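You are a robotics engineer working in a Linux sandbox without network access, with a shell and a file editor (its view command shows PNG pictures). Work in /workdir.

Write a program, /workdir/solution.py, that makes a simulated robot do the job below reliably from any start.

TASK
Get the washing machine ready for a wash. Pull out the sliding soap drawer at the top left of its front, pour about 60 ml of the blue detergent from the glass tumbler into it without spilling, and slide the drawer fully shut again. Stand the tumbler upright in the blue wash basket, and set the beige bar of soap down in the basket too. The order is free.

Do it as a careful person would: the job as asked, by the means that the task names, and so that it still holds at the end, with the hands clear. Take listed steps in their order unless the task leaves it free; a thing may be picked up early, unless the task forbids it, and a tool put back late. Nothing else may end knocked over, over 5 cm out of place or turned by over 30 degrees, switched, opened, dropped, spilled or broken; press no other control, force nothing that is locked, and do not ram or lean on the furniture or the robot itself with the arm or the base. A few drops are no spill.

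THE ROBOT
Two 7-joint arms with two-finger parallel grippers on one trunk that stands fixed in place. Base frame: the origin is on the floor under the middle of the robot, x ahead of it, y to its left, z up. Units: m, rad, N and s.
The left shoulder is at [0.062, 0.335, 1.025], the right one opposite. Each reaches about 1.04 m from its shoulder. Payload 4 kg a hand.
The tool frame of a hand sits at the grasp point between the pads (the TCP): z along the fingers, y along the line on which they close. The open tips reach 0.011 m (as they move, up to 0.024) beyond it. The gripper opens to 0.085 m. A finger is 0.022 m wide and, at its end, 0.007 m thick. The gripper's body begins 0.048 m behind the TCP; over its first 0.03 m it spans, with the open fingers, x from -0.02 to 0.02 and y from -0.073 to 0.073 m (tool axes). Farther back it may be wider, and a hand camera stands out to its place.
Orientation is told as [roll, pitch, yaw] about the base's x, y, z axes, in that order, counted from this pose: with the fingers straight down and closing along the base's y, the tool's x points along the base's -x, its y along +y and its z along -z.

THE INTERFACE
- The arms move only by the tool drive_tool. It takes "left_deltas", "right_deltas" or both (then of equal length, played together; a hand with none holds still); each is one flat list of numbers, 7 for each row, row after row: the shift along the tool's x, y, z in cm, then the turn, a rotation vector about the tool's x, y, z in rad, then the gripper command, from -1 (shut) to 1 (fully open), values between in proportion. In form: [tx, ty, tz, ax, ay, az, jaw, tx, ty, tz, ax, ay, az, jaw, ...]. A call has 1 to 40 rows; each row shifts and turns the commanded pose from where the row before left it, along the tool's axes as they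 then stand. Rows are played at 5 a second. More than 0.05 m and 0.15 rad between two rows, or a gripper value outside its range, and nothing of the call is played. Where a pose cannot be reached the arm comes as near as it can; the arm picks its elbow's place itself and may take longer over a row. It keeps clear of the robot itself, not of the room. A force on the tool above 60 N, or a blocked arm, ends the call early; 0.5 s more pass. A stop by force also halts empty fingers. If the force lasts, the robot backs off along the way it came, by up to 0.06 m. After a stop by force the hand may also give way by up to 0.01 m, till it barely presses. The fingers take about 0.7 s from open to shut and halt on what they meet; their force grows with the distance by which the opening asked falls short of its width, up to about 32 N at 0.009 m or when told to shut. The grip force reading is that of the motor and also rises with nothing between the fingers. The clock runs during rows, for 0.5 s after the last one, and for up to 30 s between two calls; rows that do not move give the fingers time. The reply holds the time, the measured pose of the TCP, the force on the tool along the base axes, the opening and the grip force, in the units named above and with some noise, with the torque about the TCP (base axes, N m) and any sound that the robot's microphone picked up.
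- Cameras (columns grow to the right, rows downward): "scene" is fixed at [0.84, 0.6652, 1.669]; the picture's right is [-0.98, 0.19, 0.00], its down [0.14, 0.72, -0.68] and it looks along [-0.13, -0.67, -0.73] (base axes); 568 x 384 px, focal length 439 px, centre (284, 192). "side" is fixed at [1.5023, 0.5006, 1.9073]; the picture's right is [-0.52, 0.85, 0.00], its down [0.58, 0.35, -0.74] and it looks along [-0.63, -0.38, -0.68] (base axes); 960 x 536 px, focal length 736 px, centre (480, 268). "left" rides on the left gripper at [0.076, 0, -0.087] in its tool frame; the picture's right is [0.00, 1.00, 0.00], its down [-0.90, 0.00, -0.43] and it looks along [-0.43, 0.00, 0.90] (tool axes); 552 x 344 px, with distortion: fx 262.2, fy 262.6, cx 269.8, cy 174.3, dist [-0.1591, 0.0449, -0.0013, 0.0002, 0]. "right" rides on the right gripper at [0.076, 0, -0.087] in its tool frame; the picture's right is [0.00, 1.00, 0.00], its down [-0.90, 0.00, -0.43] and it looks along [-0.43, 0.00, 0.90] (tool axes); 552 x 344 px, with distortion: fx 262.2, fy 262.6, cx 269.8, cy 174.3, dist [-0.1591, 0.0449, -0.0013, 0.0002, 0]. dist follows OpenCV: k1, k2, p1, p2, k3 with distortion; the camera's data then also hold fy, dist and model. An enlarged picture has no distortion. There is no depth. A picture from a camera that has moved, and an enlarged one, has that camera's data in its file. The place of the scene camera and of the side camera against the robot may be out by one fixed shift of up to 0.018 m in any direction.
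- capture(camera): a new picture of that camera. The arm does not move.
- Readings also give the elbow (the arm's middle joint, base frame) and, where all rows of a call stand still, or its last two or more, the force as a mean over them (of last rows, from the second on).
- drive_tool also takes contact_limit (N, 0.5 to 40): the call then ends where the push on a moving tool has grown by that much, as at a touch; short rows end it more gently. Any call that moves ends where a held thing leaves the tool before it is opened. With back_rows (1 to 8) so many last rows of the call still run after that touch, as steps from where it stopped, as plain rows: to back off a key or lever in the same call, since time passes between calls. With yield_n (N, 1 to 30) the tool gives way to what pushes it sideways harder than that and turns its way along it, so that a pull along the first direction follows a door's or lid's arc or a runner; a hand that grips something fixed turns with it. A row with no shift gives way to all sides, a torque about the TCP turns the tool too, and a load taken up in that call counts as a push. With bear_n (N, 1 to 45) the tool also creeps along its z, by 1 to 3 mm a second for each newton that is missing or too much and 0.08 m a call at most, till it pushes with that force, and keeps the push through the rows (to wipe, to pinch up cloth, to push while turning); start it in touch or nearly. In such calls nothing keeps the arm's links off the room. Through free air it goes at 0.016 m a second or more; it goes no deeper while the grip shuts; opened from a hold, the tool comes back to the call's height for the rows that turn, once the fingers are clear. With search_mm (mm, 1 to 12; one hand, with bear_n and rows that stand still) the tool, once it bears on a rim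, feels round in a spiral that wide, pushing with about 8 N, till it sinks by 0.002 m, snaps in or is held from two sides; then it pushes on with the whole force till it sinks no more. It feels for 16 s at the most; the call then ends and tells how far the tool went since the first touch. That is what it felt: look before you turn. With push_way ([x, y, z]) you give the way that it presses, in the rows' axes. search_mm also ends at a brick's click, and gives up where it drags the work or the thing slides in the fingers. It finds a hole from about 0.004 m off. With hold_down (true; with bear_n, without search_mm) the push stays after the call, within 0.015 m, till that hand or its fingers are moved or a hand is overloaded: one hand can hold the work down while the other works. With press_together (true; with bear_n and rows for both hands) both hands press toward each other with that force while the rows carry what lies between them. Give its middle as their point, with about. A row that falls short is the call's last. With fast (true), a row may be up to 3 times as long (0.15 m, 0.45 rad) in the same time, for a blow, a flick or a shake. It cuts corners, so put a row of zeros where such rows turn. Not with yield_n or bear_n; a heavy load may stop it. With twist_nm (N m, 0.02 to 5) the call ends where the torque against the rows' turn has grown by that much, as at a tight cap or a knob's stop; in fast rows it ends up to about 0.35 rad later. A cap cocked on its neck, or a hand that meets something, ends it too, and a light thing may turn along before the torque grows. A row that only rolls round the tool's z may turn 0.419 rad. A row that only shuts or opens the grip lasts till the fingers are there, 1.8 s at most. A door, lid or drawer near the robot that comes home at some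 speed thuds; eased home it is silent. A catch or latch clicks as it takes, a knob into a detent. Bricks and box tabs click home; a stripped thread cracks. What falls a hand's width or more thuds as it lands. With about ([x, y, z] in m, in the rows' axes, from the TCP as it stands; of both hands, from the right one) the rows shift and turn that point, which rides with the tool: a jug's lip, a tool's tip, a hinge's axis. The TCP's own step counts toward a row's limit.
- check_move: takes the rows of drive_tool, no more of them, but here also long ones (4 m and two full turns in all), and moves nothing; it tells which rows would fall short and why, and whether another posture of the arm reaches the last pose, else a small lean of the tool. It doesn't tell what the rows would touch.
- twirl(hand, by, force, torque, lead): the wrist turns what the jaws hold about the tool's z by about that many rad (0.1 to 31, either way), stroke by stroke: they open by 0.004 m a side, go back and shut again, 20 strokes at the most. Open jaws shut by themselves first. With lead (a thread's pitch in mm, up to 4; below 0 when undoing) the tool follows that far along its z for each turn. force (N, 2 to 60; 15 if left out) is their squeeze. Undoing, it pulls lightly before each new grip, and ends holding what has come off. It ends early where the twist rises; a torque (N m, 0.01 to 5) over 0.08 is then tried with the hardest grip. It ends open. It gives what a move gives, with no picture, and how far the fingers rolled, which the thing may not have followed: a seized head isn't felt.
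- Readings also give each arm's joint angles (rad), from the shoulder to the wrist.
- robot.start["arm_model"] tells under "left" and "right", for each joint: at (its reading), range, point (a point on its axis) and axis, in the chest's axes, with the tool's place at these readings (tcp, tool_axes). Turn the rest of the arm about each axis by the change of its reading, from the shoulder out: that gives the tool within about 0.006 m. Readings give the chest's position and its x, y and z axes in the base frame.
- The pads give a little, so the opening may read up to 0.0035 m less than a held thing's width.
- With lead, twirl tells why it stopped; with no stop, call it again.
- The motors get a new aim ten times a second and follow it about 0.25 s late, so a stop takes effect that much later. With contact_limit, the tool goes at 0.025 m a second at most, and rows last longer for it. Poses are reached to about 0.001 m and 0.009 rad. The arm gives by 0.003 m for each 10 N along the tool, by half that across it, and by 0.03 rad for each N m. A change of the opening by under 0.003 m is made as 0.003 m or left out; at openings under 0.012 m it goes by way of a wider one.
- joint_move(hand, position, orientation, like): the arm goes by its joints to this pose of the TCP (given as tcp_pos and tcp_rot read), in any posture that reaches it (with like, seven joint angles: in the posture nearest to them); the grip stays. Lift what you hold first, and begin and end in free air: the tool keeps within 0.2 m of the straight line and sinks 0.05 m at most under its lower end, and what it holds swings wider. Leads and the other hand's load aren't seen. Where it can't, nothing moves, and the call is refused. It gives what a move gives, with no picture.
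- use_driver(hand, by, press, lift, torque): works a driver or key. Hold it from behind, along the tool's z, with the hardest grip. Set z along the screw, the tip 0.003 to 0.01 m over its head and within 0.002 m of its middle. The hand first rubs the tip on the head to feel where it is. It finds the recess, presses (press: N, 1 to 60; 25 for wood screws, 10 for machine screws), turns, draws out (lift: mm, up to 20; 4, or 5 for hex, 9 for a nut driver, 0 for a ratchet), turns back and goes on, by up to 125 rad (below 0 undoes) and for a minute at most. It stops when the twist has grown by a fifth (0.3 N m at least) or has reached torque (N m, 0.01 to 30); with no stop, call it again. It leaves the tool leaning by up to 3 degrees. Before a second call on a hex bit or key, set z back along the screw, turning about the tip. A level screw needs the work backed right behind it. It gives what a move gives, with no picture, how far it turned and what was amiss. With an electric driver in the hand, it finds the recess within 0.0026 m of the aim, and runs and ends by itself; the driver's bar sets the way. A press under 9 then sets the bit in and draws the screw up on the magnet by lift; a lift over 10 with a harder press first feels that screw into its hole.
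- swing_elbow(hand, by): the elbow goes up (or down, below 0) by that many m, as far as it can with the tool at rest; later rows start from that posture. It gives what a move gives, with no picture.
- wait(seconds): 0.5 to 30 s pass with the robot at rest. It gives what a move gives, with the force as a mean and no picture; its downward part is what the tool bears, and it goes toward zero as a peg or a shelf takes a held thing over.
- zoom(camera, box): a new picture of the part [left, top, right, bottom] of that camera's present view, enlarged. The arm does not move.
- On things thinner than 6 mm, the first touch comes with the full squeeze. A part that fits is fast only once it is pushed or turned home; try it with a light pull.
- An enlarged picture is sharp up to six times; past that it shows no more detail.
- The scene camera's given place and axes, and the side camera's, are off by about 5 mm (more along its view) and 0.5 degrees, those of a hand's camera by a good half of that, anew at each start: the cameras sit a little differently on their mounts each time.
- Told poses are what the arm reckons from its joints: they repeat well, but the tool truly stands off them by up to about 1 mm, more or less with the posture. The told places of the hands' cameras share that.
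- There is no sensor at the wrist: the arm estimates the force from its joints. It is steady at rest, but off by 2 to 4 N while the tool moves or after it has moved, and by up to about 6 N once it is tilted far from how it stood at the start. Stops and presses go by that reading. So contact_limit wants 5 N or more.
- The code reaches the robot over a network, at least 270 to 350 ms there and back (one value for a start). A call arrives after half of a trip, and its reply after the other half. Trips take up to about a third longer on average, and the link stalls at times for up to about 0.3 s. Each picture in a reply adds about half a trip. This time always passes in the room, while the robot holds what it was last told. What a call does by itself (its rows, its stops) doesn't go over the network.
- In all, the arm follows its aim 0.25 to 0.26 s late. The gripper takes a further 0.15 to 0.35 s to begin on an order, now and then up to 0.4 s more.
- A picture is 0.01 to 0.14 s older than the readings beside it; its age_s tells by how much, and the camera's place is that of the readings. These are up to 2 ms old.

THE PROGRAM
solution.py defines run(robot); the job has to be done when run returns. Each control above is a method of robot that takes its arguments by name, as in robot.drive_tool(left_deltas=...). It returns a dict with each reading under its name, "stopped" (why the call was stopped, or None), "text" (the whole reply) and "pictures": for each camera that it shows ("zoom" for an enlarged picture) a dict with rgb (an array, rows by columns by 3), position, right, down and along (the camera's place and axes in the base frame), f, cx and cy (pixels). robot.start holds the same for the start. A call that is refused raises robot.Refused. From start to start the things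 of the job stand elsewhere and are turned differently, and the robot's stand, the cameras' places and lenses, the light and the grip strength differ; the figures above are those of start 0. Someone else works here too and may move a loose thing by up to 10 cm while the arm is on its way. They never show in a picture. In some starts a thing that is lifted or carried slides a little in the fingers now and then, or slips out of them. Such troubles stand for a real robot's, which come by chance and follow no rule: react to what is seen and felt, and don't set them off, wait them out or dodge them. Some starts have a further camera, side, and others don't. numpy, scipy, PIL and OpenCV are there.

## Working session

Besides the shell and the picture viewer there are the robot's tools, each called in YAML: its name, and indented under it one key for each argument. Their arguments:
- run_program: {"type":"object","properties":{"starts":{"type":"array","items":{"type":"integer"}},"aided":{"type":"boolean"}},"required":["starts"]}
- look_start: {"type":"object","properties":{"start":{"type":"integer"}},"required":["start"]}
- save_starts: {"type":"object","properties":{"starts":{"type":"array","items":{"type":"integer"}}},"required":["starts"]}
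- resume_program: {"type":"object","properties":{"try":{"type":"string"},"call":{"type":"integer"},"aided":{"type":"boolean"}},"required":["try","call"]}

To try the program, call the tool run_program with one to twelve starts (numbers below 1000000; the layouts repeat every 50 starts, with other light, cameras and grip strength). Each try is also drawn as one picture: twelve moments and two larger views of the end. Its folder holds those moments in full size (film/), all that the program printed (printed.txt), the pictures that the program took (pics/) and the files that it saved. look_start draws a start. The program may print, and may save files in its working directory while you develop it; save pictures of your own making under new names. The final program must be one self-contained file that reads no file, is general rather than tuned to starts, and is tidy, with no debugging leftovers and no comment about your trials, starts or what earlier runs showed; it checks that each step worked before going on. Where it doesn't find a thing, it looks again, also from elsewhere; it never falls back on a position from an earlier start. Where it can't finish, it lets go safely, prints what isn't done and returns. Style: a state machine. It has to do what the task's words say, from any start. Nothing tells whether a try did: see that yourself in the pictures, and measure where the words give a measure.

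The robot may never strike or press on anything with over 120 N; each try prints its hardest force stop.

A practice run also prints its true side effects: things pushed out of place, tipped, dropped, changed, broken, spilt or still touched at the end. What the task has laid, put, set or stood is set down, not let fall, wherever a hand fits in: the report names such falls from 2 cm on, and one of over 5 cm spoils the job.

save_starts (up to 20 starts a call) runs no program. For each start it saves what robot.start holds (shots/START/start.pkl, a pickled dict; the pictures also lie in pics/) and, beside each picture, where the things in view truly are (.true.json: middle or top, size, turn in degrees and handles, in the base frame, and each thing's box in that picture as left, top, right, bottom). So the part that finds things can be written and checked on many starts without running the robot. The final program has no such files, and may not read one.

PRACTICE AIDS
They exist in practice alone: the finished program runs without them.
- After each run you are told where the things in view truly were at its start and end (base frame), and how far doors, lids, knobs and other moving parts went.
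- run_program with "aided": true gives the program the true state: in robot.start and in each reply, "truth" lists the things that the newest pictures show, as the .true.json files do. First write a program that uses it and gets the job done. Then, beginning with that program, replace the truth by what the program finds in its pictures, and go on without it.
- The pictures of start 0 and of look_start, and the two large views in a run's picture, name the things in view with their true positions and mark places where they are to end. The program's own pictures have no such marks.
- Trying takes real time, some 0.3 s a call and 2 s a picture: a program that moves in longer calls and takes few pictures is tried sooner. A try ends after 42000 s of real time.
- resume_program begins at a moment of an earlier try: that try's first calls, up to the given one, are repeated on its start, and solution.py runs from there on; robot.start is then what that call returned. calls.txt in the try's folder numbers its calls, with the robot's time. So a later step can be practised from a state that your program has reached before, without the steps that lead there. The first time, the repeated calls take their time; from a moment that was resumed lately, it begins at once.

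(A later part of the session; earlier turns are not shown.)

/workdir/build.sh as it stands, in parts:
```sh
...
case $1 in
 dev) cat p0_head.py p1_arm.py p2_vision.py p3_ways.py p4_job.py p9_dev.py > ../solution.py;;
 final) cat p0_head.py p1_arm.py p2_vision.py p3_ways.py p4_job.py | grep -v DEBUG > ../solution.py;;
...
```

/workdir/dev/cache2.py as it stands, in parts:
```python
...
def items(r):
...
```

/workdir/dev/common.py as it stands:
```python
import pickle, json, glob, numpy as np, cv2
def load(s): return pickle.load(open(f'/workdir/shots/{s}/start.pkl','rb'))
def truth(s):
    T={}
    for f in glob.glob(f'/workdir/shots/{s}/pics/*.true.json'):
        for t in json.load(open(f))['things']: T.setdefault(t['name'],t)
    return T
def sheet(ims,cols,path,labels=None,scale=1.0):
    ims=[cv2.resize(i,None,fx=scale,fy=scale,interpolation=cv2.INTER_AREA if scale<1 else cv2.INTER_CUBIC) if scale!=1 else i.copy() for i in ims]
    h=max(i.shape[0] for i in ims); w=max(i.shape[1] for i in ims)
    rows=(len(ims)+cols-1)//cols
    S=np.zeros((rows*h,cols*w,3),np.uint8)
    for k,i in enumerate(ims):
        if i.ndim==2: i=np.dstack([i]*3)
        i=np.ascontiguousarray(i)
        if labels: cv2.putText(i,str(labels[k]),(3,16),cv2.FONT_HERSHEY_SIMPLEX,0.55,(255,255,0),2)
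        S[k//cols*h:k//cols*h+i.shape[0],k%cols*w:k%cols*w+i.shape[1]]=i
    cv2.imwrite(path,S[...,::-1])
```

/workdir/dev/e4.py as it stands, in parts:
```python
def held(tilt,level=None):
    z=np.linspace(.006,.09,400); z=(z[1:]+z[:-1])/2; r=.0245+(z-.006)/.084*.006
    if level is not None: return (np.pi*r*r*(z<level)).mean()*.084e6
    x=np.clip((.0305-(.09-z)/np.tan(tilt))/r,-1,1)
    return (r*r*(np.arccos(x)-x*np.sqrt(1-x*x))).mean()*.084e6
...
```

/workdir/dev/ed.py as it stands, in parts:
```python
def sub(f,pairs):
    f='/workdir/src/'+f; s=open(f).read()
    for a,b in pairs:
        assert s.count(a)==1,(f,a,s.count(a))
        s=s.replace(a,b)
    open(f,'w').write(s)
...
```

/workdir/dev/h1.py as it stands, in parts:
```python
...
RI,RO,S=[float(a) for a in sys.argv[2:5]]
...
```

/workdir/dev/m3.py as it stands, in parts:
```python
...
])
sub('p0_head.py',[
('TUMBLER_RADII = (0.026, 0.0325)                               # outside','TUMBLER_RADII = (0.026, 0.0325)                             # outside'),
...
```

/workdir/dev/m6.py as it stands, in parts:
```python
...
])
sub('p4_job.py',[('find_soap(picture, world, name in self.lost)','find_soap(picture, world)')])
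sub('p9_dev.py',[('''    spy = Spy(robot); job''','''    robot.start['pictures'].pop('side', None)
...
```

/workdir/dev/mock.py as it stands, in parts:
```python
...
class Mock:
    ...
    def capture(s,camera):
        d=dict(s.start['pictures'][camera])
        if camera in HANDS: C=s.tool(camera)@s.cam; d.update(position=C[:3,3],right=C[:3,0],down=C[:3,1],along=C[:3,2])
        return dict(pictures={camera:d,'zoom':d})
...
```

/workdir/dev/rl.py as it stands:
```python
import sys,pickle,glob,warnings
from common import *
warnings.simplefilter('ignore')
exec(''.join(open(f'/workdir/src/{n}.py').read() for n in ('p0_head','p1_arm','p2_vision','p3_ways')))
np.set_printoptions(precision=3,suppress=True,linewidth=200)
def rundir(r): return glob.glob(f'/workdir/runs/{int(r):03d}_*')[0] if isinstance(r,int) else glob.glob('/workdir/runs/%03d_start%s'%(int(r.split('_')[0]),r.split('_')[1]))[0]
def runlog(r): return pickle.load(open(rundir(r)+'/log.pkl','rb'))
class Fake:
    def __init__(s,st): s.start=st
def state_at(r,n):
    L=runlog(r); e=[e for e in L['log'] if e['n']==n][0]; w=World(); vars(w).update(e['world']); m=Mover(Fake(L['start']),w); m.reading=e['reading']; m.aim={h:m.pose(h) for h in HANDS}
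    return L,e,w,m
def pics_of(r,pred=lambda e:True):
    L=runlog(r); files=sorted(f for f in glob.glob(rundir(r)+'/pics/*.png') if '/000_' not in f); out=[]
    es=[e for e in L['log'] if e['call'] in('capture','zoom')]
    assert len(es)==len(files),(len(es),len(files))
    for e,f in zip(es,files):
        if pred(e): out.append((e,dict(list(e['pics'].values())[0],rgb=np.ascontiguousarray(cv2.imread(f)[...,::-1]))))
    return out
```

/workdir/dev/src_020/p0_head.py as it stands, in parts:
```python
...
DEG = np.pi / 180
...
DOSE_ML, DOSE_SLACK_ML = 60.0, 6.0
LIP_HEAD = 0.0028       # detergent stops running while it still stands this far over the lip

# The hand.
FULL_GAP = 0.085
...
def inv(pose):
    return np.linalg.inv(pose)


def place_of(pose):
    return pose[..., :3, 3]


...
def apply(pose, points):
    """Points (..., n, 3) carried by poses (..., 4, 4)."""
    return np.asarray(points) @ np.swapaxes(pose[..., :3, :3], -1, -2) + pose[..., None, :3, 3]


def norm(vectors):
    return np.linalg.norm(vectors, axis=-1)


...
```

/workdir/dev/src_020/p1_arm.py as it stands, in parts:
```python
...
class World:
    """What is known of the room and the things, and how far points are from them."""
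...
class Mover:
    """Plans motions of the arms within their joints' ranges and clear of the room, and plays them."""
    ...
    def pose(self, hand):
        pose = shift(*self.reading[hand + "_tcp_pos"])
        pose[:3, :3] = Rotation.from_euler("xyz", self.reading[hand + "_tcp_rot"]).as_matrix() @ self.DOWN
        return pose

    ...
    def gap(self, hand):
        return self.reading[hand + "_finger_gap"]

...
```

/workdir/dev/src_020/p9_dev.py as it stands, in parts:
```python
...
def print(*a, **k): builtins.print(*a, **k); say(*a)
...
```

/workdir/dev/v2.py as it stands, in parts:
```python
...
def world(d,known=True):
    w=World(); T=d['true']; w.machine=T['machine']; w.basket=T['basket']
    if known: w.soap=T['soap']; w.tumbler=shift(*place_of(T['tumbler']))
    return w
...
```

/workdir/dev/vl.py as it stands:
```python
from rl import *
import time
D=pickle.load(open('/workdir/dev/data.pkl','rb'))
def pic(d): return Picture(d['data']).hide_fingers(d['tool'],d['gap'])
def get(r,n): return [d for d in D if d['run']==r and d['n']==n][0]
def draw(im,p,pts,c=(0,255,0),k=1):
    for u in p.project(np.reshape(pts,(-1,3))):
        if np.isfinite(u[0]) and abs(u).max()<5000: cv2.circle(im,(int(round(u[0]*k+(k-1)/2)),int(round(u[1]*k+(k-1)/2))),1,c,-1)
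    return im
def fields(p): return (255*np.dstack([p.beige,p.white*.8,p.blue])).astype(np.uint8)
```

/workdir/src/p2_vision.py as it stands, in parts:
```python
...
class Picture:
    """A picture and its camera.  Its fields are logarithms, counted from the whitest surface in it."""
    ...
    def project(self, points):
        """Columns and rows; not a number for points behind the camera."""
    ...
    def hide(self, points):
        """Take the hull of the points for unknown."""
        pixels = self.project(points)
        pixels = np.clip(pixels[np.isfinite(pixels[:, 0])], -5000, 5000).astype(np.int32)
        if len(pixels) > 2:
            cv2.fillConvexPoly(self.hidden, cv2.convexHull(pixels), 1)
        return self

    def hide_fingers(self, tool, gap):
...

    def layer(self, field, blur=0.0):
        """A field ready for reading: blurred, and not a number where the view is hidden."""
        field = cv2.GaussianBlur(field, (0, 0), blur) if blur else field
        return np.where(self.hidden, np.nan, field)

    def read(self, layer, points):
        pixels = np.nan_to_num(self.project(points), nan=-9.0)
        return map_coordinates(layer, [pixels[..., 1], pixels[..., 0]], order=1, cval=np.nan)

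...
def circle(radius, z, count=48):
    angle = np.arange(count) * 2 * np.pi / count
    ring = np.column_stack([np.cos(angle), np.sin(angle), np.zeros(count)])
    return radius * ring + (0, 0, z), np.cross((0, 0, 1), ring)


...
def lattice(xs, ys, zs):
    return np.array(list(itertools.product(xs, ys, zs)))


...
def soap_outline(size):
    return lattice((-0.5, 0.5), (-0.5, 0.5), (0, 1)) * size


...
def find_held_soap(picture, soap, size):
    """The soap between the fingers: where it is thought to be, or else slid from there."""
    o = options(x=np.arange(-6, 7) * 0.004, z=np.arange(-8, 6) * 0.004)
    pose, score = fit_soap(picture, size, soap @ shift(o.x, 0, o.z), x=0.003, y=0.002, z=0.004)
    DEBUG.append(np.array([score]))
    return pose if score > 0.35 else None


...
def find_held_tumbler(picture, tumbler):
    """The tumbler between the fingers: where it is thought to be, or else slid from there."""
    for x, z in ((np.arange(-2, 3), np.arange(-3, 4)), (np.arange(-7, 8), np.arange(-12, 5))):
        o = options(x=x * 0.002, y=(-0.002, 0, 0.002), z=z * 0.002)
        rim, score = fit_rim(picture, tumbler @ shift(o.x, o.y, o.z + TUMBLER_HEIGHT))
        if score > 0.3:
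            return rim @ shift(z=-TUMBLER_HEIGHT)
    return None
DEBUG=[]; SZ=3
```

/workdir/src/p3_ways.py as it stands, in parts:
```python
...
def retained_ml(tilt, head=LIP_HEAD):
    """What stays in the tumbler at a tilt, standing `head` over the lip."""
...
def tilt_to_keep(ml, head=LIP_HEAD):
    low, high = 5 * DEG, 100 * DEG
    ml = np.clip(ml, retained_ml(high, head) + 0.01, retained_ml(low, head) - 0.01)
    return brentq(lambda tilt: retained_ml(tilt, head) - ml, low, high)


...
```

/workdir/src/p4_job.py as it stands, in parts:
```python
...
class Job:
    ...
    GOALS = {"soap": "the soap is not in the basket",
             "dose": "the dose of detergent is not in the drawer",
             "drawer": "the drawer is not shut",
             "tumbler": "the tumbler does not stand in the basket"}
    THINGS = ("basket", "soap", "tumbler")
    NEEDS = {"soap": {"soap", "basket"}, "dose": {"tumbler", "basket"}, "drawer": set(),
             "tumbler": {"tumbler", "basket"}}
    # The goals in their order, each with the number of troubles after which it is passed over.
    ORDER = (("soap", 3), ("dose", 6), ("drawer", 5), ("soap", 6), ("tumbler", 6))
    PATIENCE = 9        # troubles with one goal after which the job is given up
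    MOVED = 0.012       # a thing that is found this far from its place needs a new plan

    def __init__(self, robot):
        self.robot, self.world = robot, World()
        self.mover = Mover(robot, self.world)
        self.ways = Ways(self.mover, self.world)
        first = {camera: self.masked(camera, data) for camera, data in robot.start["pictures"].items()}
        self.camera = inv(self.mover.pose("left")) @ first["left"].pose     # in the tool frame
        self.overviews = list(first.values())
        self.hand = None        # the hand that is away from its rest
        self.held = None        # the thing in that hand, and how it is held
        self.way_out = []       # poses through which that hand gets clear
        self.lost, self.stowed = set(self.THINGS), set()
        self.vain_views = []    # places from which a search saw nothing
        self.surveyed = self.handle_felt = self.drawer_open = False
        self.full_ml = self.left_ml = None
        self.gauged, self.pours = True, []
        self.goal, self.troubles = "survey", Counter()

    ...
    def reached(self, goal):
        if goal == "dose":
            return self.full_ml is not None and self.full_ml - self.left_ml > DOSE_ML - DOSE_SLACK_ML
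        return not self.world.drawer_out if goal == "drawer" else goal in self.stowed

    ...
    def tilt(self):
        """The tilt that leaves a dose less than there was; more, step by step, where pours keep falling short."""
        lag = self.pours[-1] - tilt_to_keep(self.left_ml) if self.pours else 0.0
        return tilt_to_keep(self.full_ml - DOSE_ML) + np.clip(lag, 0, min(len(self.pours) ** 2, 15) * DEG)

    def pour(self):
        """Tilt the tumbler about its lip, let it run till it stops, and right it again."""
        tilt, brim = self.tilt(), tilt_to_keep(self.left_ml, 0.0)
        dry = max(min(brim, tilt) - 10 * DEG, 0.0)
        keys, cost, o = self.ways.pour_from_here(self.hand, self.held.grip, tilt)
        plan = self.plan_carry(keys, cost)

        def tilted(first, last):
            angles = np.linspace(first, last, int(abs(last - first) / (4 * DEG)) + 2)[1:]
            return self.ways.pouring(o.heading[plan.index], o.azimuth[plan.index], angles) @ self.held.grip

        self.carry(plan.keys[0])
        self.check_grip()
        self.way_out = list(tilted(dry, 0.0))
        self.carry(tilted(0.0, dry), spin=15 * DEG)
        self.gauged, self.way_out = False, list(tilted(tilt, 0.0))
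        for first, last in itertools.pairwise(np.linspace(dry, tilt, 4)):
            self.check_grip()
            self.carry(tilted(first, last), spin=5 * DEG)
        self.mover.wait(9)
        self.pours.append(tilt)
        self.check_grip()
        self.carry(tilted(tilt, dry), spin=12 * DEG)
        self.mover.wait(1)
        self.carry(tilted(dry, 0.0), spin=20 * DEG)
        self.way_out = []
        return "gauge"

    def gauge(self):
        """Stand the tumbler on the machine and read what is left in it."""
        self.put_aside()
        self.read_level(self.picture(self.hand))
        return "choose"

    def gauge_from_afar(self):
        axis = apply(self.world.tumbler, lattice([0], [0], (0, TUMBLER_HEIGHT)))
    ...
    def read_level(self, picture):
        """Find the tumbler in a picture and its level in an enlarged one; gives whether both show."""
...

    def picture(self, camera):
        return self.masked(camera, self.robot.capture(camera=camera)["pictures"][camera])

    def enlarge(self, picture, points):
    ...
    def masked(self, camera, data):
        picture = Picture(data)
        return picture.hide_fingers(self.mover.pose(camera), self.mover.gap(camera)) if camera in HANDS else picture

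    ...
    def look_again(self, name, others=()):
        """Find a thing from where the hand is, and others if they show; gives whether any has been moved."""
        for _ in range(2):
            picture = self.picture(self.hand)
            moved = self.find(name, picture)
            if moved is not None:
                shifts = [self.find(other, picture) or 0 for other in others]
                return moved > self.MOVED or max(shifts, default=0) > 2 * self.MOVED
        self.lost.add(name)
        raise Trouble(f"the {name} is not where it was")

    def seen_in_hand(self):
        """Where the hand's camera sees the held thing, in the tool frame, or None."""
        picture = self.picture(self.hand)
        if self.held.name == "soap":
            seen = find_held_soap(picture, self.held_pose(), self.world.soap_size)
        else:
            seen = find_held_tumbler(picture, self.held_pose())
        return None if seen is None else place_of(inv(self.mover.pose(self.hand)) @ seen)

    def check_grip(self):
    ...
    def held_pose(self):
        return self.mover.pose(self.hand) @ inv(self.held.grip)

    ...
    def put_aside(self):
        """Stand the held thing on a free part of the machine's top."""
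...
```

View /workdir/dev/a.png

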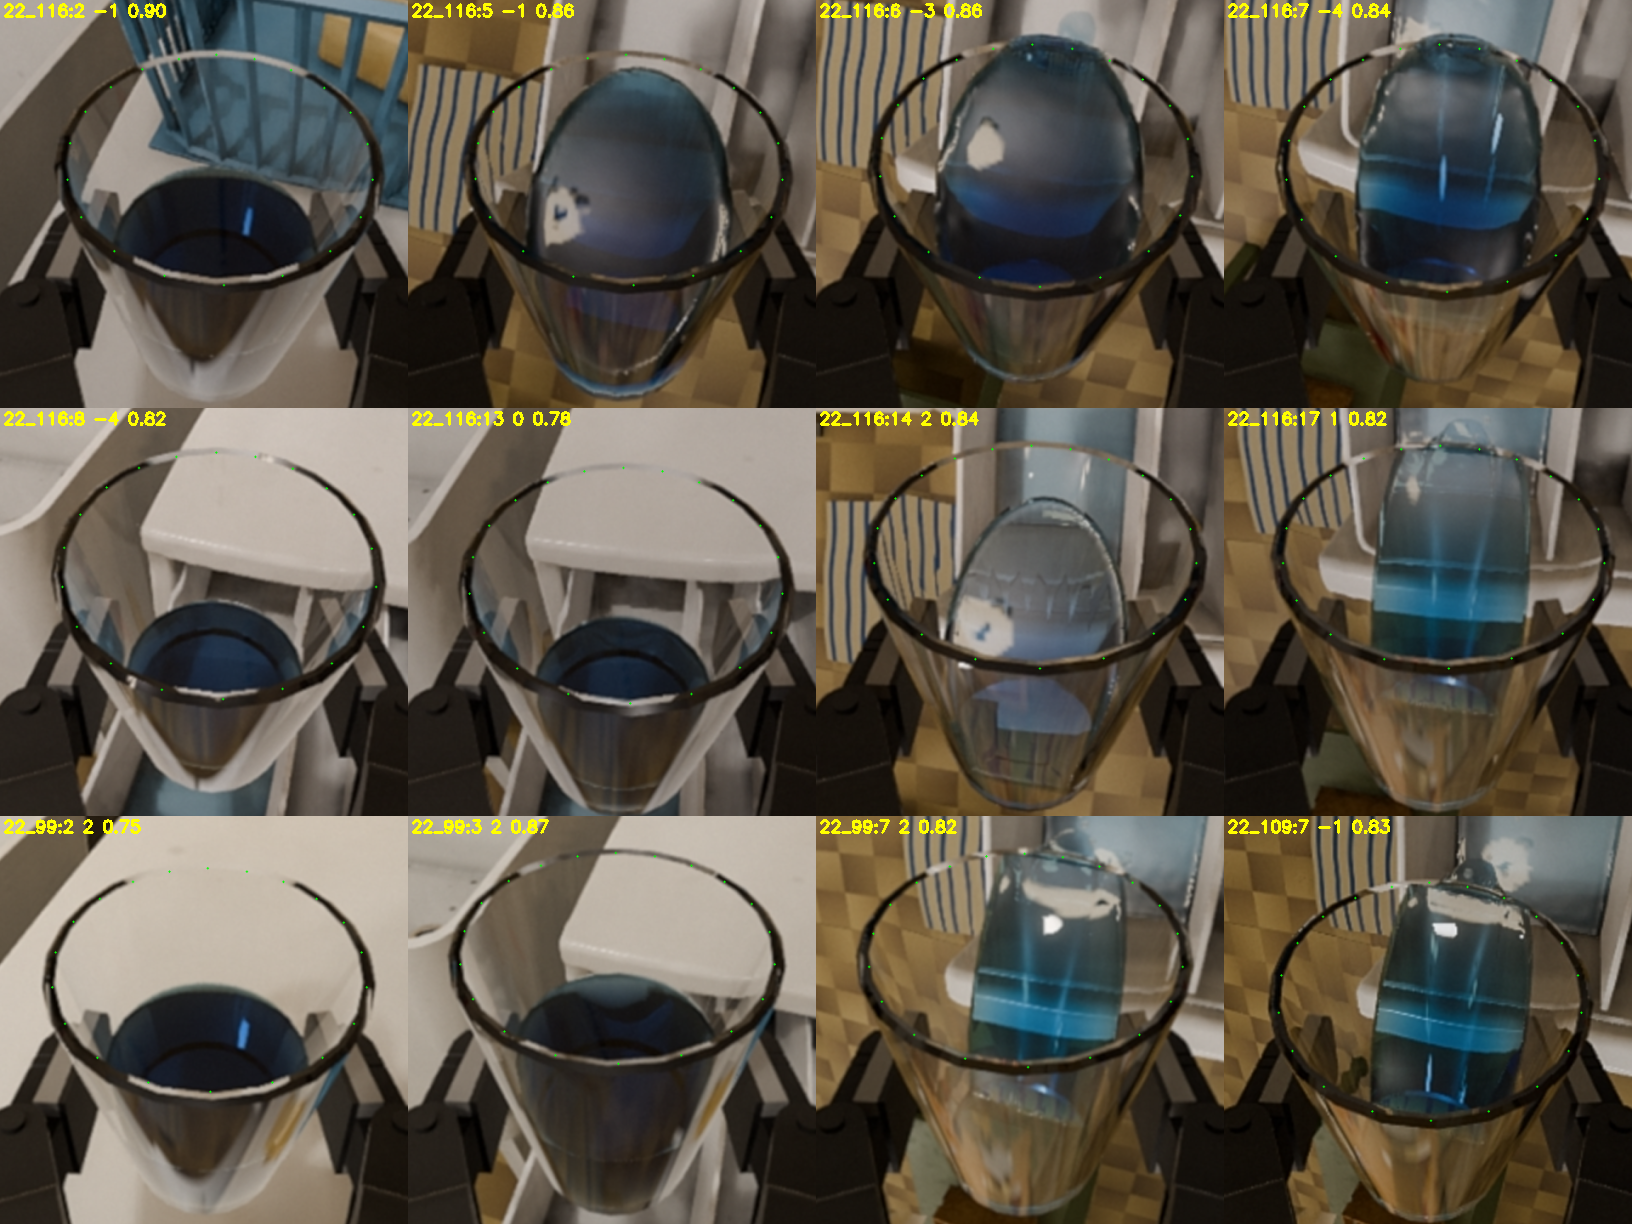

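```bash
cd /workdir/dev; cat > s1.py <<'E'
from rl import *
import re,os
rows=[]
for d in sorted(glob.glob('/workdir/runs/0[12]*_start*')):
    r=f"{int(os.path.basename(d)[:3])}_{d.split('start')[1]}"
    if int(r.split('_')[0])<15 or not os.path.exists(d+'/log.pkl'): continue
    L=runlog(r)['log']; lefts=[int(a) for a,b in re.findall(r'(\d+) ml in the tumbler, (\d+) ml poured',open(d+'/printed.txt').read()) if b!='0']; k=0; seq=[]
    for e in L:
        if not e['held'] or e['held']['name']!='tumbler': seq=[]; continue
        g=e['reading'][e['hand']+'_finger_gap']
        if 'seen_in_hand' in e['stack']: seq.append(round((g-e['held']['gap'])*1e4))
        if e['call']=='wait' and e['kw']['seconds']==9:
            m=Mover(Fake(runlog(r)['start']),World()); m.reading=e['reading']; t=m.pose(e['hand'])@inv(e['held']['grip'])
            err=retained_ml(np.arccos(t[2,2]))-lefts[k]; k+=1
            rows.append((err,r,k,seq[1:]+[round((g-e['held']['gap'])*1e4)],round(1000*e['held']['slid']),e['held']['gap']))
for x in sorted(rows):
    if min(x[3])<-4 or abs(x[0])>3.5 or x[4]: print(f"{x[0]:+.0f}",*x[1:])
q=np.array([x[0] for x in rows if min(x[3])>=-4]); print(len(q),q.mean(),q.std(),sum(min(x[3])==-4 for x in rows))
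E
python s1.py
```

```text
-19 22_116 1 [0, 0, 0, 0, 0, -8, -8] 0 0.0576
-14 21_94 1 [0, 0, 0, 0, 0, -20, -20] 0 0.0592
-8 16_56 1 [0, 0, 0, 0, -4, -4, -12] 0 0.0596
-7 18_61 1 [0, 0, 0, 0, 0, 0, 0] 0 0.0597
-6 18_61 2 [0, 0, 0, 0, 0, 0, 0] 0 0.0573
-5 19_82 1 [0, 0, 0, 0, 0, 0, 0] 0 0.0584
-4 19_74 1 [0, 0, 0, 0, 0, 0, 0] 0 0.0568
-4 19_83 1 [0, 0, 0, 0, 0, 0, -4] 0 0.0572
-2 22_104 1 [0, 0, 0, 0, 0, 0, -10] 0 0.0589
+1 16_62 1 [0, 0, 0, -8, -8, -8, -8] 0 0.0584
+3 18_63 1 [0, 0, -8, -8, -8, -8, -8] 0 0.0588
+4 22_146 1 [0, 0, 0, 0, 0, 0, 0] 0 0.0597
+4 19_77 1 [0, 0, 0, 0, 0, 0, 0] 0 0.0596
+4 19_73 1 [0, 0, 0, 0, 0, 0, 0] 0 0.0595
+5 18_52 1 [0, 0, 0, -8, -8, -8, -8] 7 0.0568
+8 22_116 2 [0, 0, 0, -8, -8, -8, -8] 7 0.0572
+9 22_99 1 [-4, -4, -16, -16, -16, -16, -16] 5 0.058
47 0.6830807476544268 2.4852525123299105 4
```

```bash
cd /workdir/dev; python - <<'E'
from ed import *
sub('p0_head.py',[
('''LIP_HEAD = 0.0028       # detergent stops running while it still stands this far over the lip
''','''LIP_HEAD = 0.0028       # detergent stops running while it still stands this far over the lip
RIDE_LEAN = 1.5 * DEG   # a tumbler that has ridden up between the fingers leans this much towards its lip
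'''),
])
sub('p4_job.py',[
('''        self.gauged, self.pours = True, []
''','''        self.gauged, self.pours = True, 0
        self.firm_tilt = None   # the tilt of the last pour, if the tumbler sat firm through it
'''),
('''        lag = self.pours[-1] - tilt_to_keep(self.left_ml) if self.pours else 0.0
        return tilt_to_keep(self.full_ml - DOSE_ML) + np.clip(lag, 0, min(len(self.pours) ** 2, 15) * DEG)
''','''        lag = 0.0 if self.firm_tilt is None else self.firm_tilt - tilt_to_keep(self.left_ml)
        return tilt_to_keep(self.full_ml - DOSE_ML) + np.clip(lag, 0, min(self.pours ** 2, 15) * DEG)

    def ridden_up(self):
        """Whether the tapered tumbler has slid up between the fingers, so that they stand closer."""
        return self.mover.gap(self.hand) < self.held.gap - 0.0006
'''),
('''        self.gauged, self.way_out = False, list(tilted(tilt, 0.0))
''','''        tilt -= RIDE_LEAN * self.ridden_up()
        self.gauged, self.way_out = False, list(tilted(tilt, 0.0))
'''),
('''        self.pours.append(tilt)
''','''        self.pours, self.firm_tilt = self.pours + 1, None if self.ridden_up() else tilt
'''),
('''        """Stand the tumbler on the machine and read what is left in it."""
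        self.put_aside()
        self.read_level(self.picture(self.hand))
''','''        """Stand the tumbler on the machine and read what is left in it."""
        self.put_aside()
        self.read_level(self.picture(self.hand))
        if not self.reached("dose"):
            self.troubles["dose"] += 1
'''),
('("dose", 6), ("drawer", 5)','("dose", 8), ("drawer", 5)'),
])
E
sed -n '1,/open_drawer/p' ../runs/022_start116/detail.txt | grep -v "plan" | cut -c1-100 | tail -52; for s in 97 99 100 104 107 109 114 115 116 143 144 146; do sed -n '/find_things/,/take_for_basket/p' ../runs/022_start$s/detail.txt | grep -m4 " tumbler" | head -2| cut -c1-90; done
```

```text
   #25 soap [ 0.612 -0.123] 78 moved 0 [0.67 0.38 0.43 0.  ]
   #25 basket none [37. 22. 97.  2.]
   #26 tumbler none [0.15 0.08 0.13 0.51 4.62]
   #28 soap [ 0.613 -0.122] 78 moved 0 [0.69 0.38 0.52 0.  ]
   #30 soap [ 0.612 -0.123] 78 moved 1 [0.72 0.45 0.59 0.  ]
   #33 in hand [-12.   3.  21.] [0.62] gap 0.0528 F 10
   #35 in hand [-0. -0. -0.] [0.63] gap 0.0520 F 8
   #36 t=84 stop: stopped in row 8 (right hand): the held thing left the tool; the comma F=[1.7, -1.
take_for_basket: the soap has slipped from the fingers
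== #37 t=86 wall=133 recover
== #39 t=90 wall=137 find_things
   #40 basket none [33. 41. 95.  1.]
   #40 soap [ 0.633 -0.094] 75 moved 0 [0.74 0.49 0.63 0.  ]
   #41 tumbler [0.903 0.113] 0 moved 16 [ 0.52  0.    0.37  1.21 -5.12]
   #48 basket [ 0.973 -0.112] 42 moved 12 [ 65. 100.  75.  -1.]
== #48 t=110 wall=167 take_for_basket
   #56 soap [ 0.634 -0.093] 76 moved 2 [0.67 0.38 0.45 0.  ]
   #56 basket none [39. 20. 97.  1.]
   #57 tumbler none [ 0.12  0.1   0.37  0.46 -6.13]
   #59 soap [ 0.568 -0.094] 76 moved 66 [0.56 0.48 0.33 0.  ]
   #62 soap [ 0.568 -0.093] 76 moved 1 [0.68 0.39 0.47 0.  ]
   #62 basket none [30. 14. 94. -3.]
   #62 tumbler none [ 0.06  0.04 -1.5 ]
   #64 soap [ 0.568 -0.093] 75 moved 1 [0.7  0.38 0.56 0.  ]
   #66 soap [ 0.568 -0.093] 75 moved 0 [0.73 0.47 0.69 0.  ]
   #69 in hand [-5.  0.  5.] [0.7] gap 0.0524 F 8
   #71 in hand [ 1. -2. -2.] [0.67] gap 0.0520 F 8
   #72 t=161 stop: stopped in row 7 (right hand): the held thing left the tool; the comma F=[1.0, -0
take_for_basket: the soap has slipped from the fingers
== #73 t=163 wall=243 recover
== #75 t=167 wall=247 find_things
   #76 basket none [34. 31. 98. -5.]
   #76 soap [ 0.565 -0.093] 80 moved 0 [0.74 0.44 0.47 0.  ]
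   #77 tumbler [0.904 0.112] 0 moved 2 [ 0.54  0.    0.42  1.15 -6.12]
   #82 basket [ 0.98  -0.106] 42 moved 10 [ 65. 100.  72.  -4.]
== #82 t=180 wall=268 take_for_basket
   #86 soap [ 0.566 -0.091] 80 moved 2 [0.66 0.35 0.4  0.  ]
   #86 basket none [28. 16. 92. -6.]
   #86 tumbler none [0.05 0.04 1.13]
   #88 soap [ 0.566 -0.092] 80 moved 0 [0.68 0.36 0.53 0.  ]
   #90 soap [ 0.565 -0.092] 80 moved 1 [0.7  0.42 0.63 0.  ]
   #93 in hand [-12.   3.  21.] [0.59] gap 0.0528 F 10
   #95 in hand [ 1. -0. -0.] [0.59] gap 0.0520 F 8
   #97 in hand [ 1. -0. -0.] [0.59] gap 0.0520 F 9
== #97 t=211 wall=322 stow
   #99 in hand [ 4. -3. -9.] [0.72] gap 0.0520 F 8
   #100 basket [ 0.979 -0.103] 43 moved 6 [55. 61. 96. -1.]
   #102 in hand [-0.  0.  0.] [0.69] gap 0.0520 F 8
   #103 basket [ 0.978 -0.103] 43 moved 1 [55. 59. 96. -1.]
   #105 t=234 stop: stopped in row 14 (right hand): the force on the tool changed by as mu F=[-0.8, 
   #108 soap [ 0.996 -0.092] 15 moved 6 [0.86 0.52 0.69 0.  ]
== #108 t=239 wall=375 open_drawer
   #12 tumbler [0.885 0.12 ] 0 moved 0 [ 0.72  0.    0.15  1.37 -1.75]
   #40 tumbler none [ 0.1   0.04  0.1   0.5  -2.87]
   #12 tumbler [0.898 0.102] 0 moved 0 [0.78 0.   0.3  1.49 1.63]
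   #12 tumbler [0.887 0.046] 0 moved 0 [ 0.73  0.    0.2   1.64 -3.88]
   #12 tumbler [0.862 0.091] 0 moved 0 [ 0.47  0.03 -2.62]
   #13 tumbler [ 0.663 -0.556] 0 moved 0 [0.86 0.02 0.38 1.65 0.25]
   #12 tumbler [0.923 0.079] 0 moved 0 [ 0.87  0.    0.3   1.4  -0.37]
   #12 tumbler [ 0.688 -0.581] 0 moved 0 [ 0.8   0.    0.34  1.82 -2.38]
   #12 tumbler [0.843 0.078] 0 moved 0 [ 0.85  0.    0.26  1.72 -1.62]
   #12 tumbler [0.894 0.1  ] 0 moved 0 [ 0.79  0.    0.19  1.45 -1.  ]
   #41 tumbler [0.903 0.113] 0 moved 16 [ 0.52  0.    0.37  1.21 -5.12]
   #12 tumbler [0.636 0.182] 0 moved 0 [ 0.84  0.    0.45  1.86 -1.5 ]
   #12 tumbler [0.891 0.118] 0 moved 0 [ 0.84  0.    0.38  1.85 -2.5 ]
   #12 tumbler [0.886 0.045] 0 moved 0 [ 0.84  0.    0.38  1.41 -5.  ]
```

```bash
cd /workdir/dev; cat > h5.py <<'E'
from vl import *
del D
H=[h for h in pickle.load(open('held.pkl','rb')) if h['held']['name']=='soap']
pickle.dump(H,open('held_soap.pkl','wb'))
E
python h5.py; cat > h6.py <<'E'
from rl import *
def draw(im,p,pts,c=(0,255,0)):
    for u in p.project(np.reshape(pts,(-1,3))):
        if np.isfinite(u[0]) and abs(u).max()<5000: cv2.circle(im,(int(round(u[0])),int(round(u[1]))),2,c,-1)
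H=pickle.load(open('held_soap.pkl','rb')); lines={}; ims=[]; lab=[]; E=[]
for h in H:
    first='check_grip' not in h['stack']
    if first: g0=h['held']['grip']
    p=Picture(h['data']).hide_fingers(h['tool'],h['gap']); t=h['tool']@inv(g0); DEBUG.clear()
    f=find_held_soap(p,t,h['size']); s=DEBUG[-1][0]
    d=None if f is None else 1000*(place_of(inv(h['tool'])@f)-place_of(inv(g0)))
    lines.setdefault(h['run'],[]).append(('| ' if first else '')+('none' if d is None else f"{d[0]:.0f},{d[2]:.0f}"))
    if first and d is not None: E.append(np.hypot(d[0],d[2])); ref=d
    if f"{h['run']}:{h['n']}" in sys.argv:
        im=h['data']['rgb'].copy(); b=np.dstack([(255*p.beige*(1-.5*p.hidden)).astype(np.uint8)]*3)
        for i in (im,b): draw(i,p,apply(t,soap_outline(h['size'])),(255,0,0)); f is not None and draw(i,p,apply(f,soap_outline(h['size']))); ims.append(i[80:,120:420].copy()); lab.append(f"{h['run']} {h['n']} {s:.2f}")
for r,l in lines.items(): print(r,' '.join(l))
print(np.percentile(E,[50,75,90,100]).round())
if ims: sheet(ims,4,'a.png',lab,1.3)
E
python h6.py 22_116:33 22_116:69 22_116:93 22_116:99 21_93:31 21_93:33
```

```text
15_50 | -4,8 -4,8 -4,8 -5,9
15_53 | -8,12 | -6,8 -7,10 -8,12 -7,9
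15_55 | -3,7 -3,7 -3,7 -3,8
15_64 | -2,6 -2,6 | -1,6 -1,4 -1,7 -1,5
15_81 | -3,12 | -3,12 | -3,11 -2,11 -2,11 -5,16 -6,16
15_98 | -7,8 -7,10 -7,9 -7,10
16_51 | -6,11 -6,9 -5,9 -5,10
16_56 | -3,9 -3,9 -4,10 -3,9
16_58 | 0,1 -0,2 -0,1 -2,1
16_60 | -8,10 -8,10 -8,10 -10,11 -10,11
16_62 | -2,6 -2,6 -2,6 | -1,3 -0,4 -1,4 1,4
16_69 | -3,6 -3,6 -3,7 -2,2 -1,1
16_71 | -12,18 -12,17 | -14,19 -21,17 | -8,10 -8,10 | -8,11 -8,11 -9,14 -15,22 -11,11 -15,20 -15,22
16_87 | -1,4 -1,4 -1,5 -3,8 -3,8
18_52 | -3,8 -3,8 | -3,8 -3,8 -3,8 -4,9
18_54 | -8,9 -8,10 -7,9 -8,11
18_57 | -12,19 -13,19 -13,20 -14,21 -14,21
18_59 | -3,8 -3,8 -3,9 -5,9
18_61 | 2,2 1,2 2,5 -2,4 -3,4
18_63 | -6,11 -6,11 -8,17 -7,11 -7,11 -7,11
18_65 | -2,7 -2,7 -2,8 -3,9
18_66 | -9,11 -10,12 -9,11 -9,13
18_67 | -5,5 -5,5 -5,5 -4,5
18_68 | -1,4 0,3 0,2 -1,4
19_70 | -6,16 -6,16 -5,16 -6,16
19_72 | 1,2 1,1 1,1 0,3 1,1
19_73 | -3,8 -3,8 -4,8 -4,8
19_74 | -4,11 -4,10 -4,10 -5,11
19_75 | -3,8 -2,8 -3,10 -4,9
19_76 | -4,8 -4,9 -4,8 -5,9
19_77 | -6,16 -5,16 -6,17 -3,9 -3,9
19_78 | -1,5 -2,6 -1,6 -1,6
19_79 | -4,9 -3,9 | -5,11 -5,11 -5,11 -6,16 -5,11 -5,12
19_80 | -6,12 -6,13 -6,13 -6,12
19_82 | -2,6 -2,6 -2,6 -2,8
19_83 | -4,9 -5,9 -5,9 -7,10
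21_93 | -2,5 -1,4 -4,11 -3,5 -3,5
21_94 | -2,6 -2,7 -2,7 -4,9 -4,9 -4,9
22_100 | -6,13 -6,13 -6,13 -7,13 -8,13
22_104 | -6,10 -6,10 -7,12 -6,11
22_107 | -2,7 -1,6 -1,5 -2,6
22_109 | -4,8 -4,9 -4,9 -6,9
22_114 | -2,7 -1,7 -2,7 -4,10
22_115 | -4,8 -4,10 -5,8 -5,10
22_116 | -12,21 -12,21 | -5,5 -3,3 | -12,21 -12,21 -12,21 -9,12 -9,13
22_143 | -1,7 -1,6 -3,10 -1,7
22_144 | -5,14 -5,14 -4,14 -5,14
22_146 | 4,-9 4,-10 1,-3 -3,9 -4,10
22_97 | -1,7 -1,6 2,-4 | -2,6 -2,6 2,-3 -2,7 -3,8
22_99 | -1,5 -1,4 -1,5 -1,5
[ 9. 12. 16. 24.]
```

View /workdir/dev/a.png

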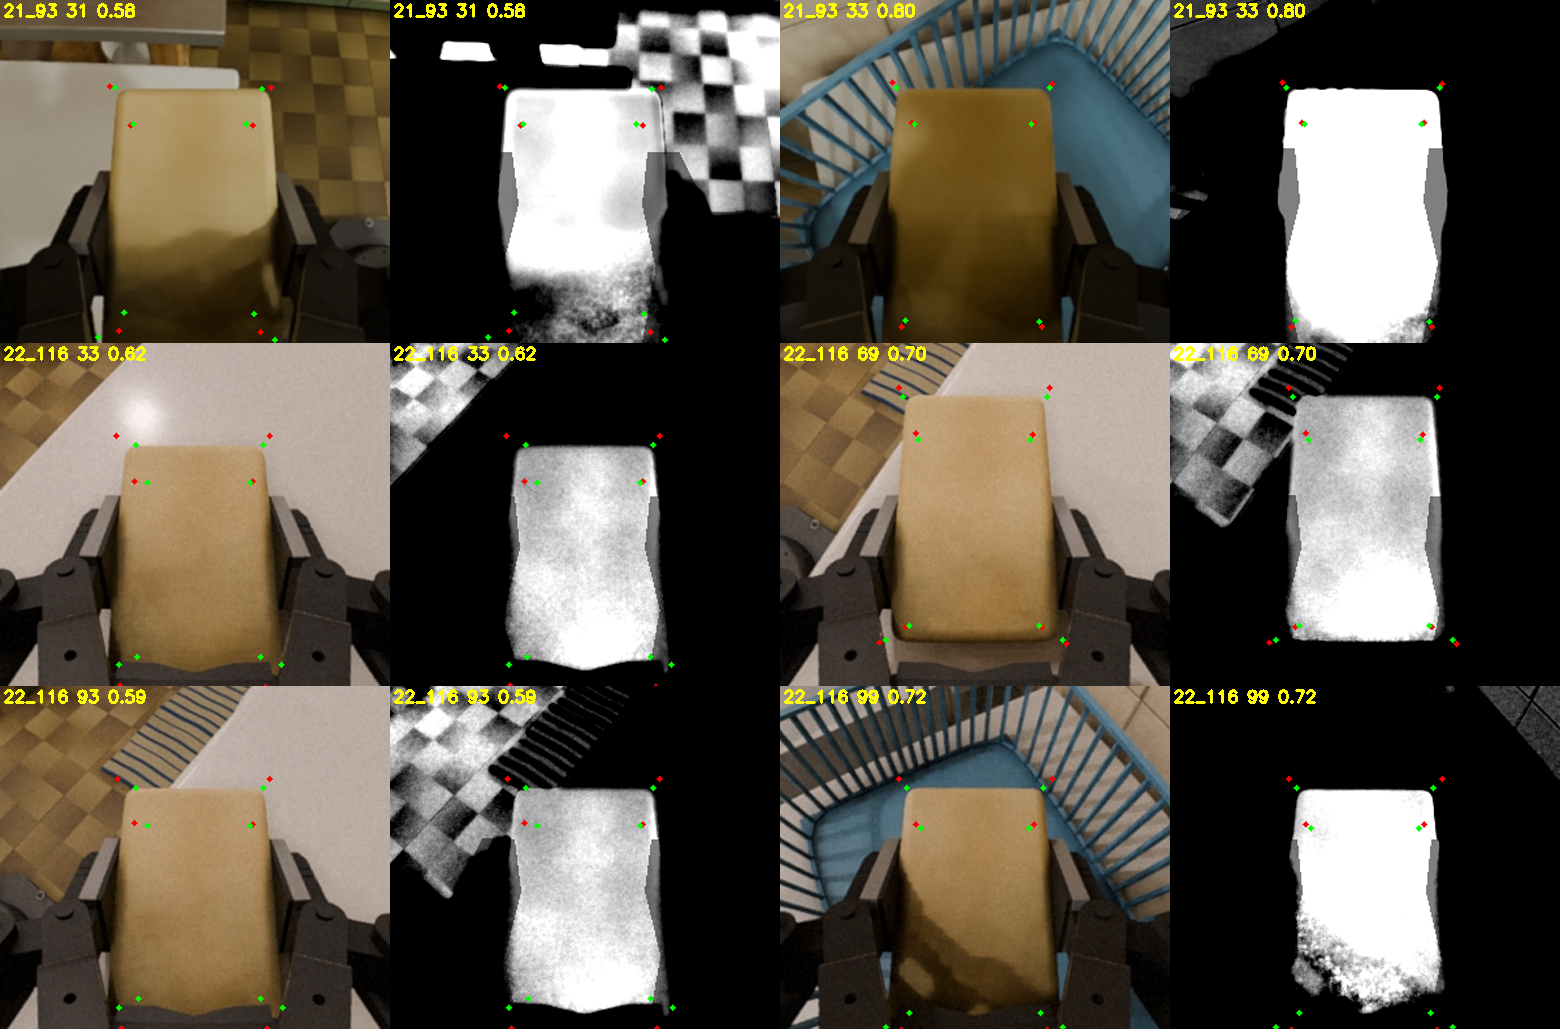

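```bash
cd /workdir/dev; cat > h7.py <<'E'
from rl import *
H=pickle.load(open('held_soap.pkl','rb'))
def variant(h,t,cut):
    p=Picture(h['data'])
    if cut is None: p.hide_fingers(h['tool'],h['gap'])
    else: p.hide(apply(h['tool'],lattice((-0.02,0.01),(-0.06,0.06),(-0.06,cut))))
    DEBUG.clear(); return find_held_soap(p,t,h['size']),DEBUG[-1][0]
for cut in [None if a=='none' else float(a) for a in sys.argv[1:]]:
    first_d=[]; jit=[]; S=[]; bad=[]
    for h in H:
        first='check_grip' not in h['stack']
        if first: g0=h['held']['grip']
        f,s=variant(h,h['tool']@inv(g0),cut); S.append(s)
        if f is None: continue
        d=1000*(place_of(inv(h['tool'])@f)-place_of(inv(g0)))[[0,2]]
        if first: first_d.append(d); ref=d
        else:
            jit.append(norm(d-ref))
            if jit[-1]>4: bad.append(f"{h['run']}:{h['n']}({(d-ref)[0]:.0f},{(d-ref)[1]:.0f})")
    print(cut,'first',np.mean(first_d,0).round(1),np.std(first_d,0).round(1),'jitter',np.percentile(jit,[50,90,97,100]).round(1),'score',np.percentile(S,[0,5,50]).round(2)); print('  ',' '.join(bad))
E
(OMP_NUM_THREADS=1 python h7.py none -0.02 > o1.txt & OMP_NUM_THREADS=1 python h7.py -0.005 -0.012 > o2.txt; wait); cat o1.txt o2.txt
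```

```text
None first [-4.2  8.7] [3.4 4.9] jitter [ 0.9  5.2 10.4 20.4] score [0.41 0.57 0.77]
   15_53:74(-2,4) 15_81:63(-3,5) 15_81:66(-3,5) 16_69:32(0,-4) 16_69:35(1,-5) 16_71:58(-8,-2) 16_71:188(-7,11) 16_71:194(-7,9) 16_71:197(-8,11) 16_87:33(-2,4) 16_87:36(-2,4) 18_61:37(-4,3) 18_61:40(-5,2) 18_63:34(-2,6) 19_77:33(2,-7) 19_77:36(2,-7) 19_79:63(-2,5) 21_93:31(-3,6) 22_116:99(4,-9) 22_116:102(4,-8) 22_146:36(-3,6) 22_146:38(-7,18) 22_146:41(-8,19) 22_97:33(4,-10) 22_97:57(3,-9)
-0.02 first [-4.3  9.4] [2.9 3.1] jitter [ 0.7  3.   4.7 17.3] score [0.62 0.68 0.86]
   15_81:63(-3,4) 15_81:66(-3,5) 16_71:58(-14,10) 16_71:186(-3,6) 18_61:37(-4,3) 18_61:40(-5,3) 22_100:38(-3,3)
-0.005 first [-4.1  8.6] [2.8 3. ] jitter [ 0.7  3.1  4.6 18.3] score [0.56 0.66 0.9 ]
   15_81:63(-4,7) 15_81:66(-4,8) 16_71:58(-14,11) 16_71:186(-3,6) 18_61:37(-4,2) 18_61:40(-5,2) 22_100:38(-3,3)
-0.012 first [-4.2  9. ] [2.9 3.2] jitter [ 0.8  3.1  4.4 16.7] score [0.6  0.67 0.89]
   15_81:63(-3,5) 15_81:66(-4,6) 16_71:58(-14,10) 16_71:186(-3,6) 16_71:197(-4,2) 18_61:37(-4,2) 18_61:40(-5,3) 21_94:37(-2,3) 21_94:40(-2,3) 22_116:99(-1,4) 22_116:102(-2,4)
```

```bash
cd /workdir/dev; python - <<'E'
from ed import *
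sub('p2_vision.py',[
('''    def layer(self, field, blur=0.0):''','''    def hide_palm(self, tool):
        """Hide the gripper's body and what lies in its shadow."""
        return self.hide(apply(tool, lattice((-0.02, 0.01), (-0.06, 0.06), (-0.06, -0.02))))

    def layer(self, field, blur=0.0):'''),
])
sub('p4_job.py',[
('''    def picture(self, camera):
        return self.masked(camera, self.robot.capture(camera=camera)["pictures"][camera])
''','''    def capture(self, camera):
        return self.robot.capture(camera=camera)["pictures"][camera]

    def picture(self, camera):
        return self.masked(camera, self.capture(camera))
'''),
('''        picture = self.picture(self.hand)
        if self.held.name == "soap":
            seen = find_held_soap(picture, self.held_pose(), self.world.soap_size)
        else:
            seen = find_held_tumbler(picture, self.held_pose())
''','''        if self.held.name == "soap":
            picture = Picture(self.capture(self.hand)).hide_palm(self.mover.pose(self.hand))
            seen = find_held_soap(picture, self.held_pose(), self.world.soap_size)
        else:
            seen = find_held_tumbler(self.picture(self.hand), self.held_pose())
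'''),
])
E
./mk.sh 0 2:move 3:slip 4:slide 6:nearer 44:stow 12:slip 14:slide; cd ..; ./build.sh dev; awk 'length>120' src/p[0-4]*.py | grep -v DEBUG
```

```text
== 0
  calls 95 ml 50 drawer 0.000 in True True 6s
== 2:move
  ! moved basket
  calls 101 ml 50 drawer 0.000 in True True 10s
== 3:slip
  ! slip tumbler 0.023
  released tumbler 23 mm up
take_to_pour: the tumbler has slipped from the fingers
  calls 113 ml 50 drawer 0.000 in True True 8s
== 4:slide
  ! slide tumbler 0.023
take_to_pour: the tumbler has slid in the fingers
  calls 114 ml 50 drawer 0.000 in True True 9s
== 6:nearer
  calls 123 ml 50 drawer 0.000 in True True 12s
== 44:stow
stow: x
  calls 114 ml 50 drawer 0.000 in True True 11s
== 12:slip
  ! slip tumbler 0.023
  released tumbler 23 mm up
take_to_pour: the tumbler has slipped from the fingers
  calls 113 ml 50 drawer 0.000 in True True 11s
== 14:slide
  ! slide soap 0.046
take_for_basket: the soap has slid in the fingers
  calls 94 ml 50 drawer 0.000 in True True 12s
2066 ../solution.py
```

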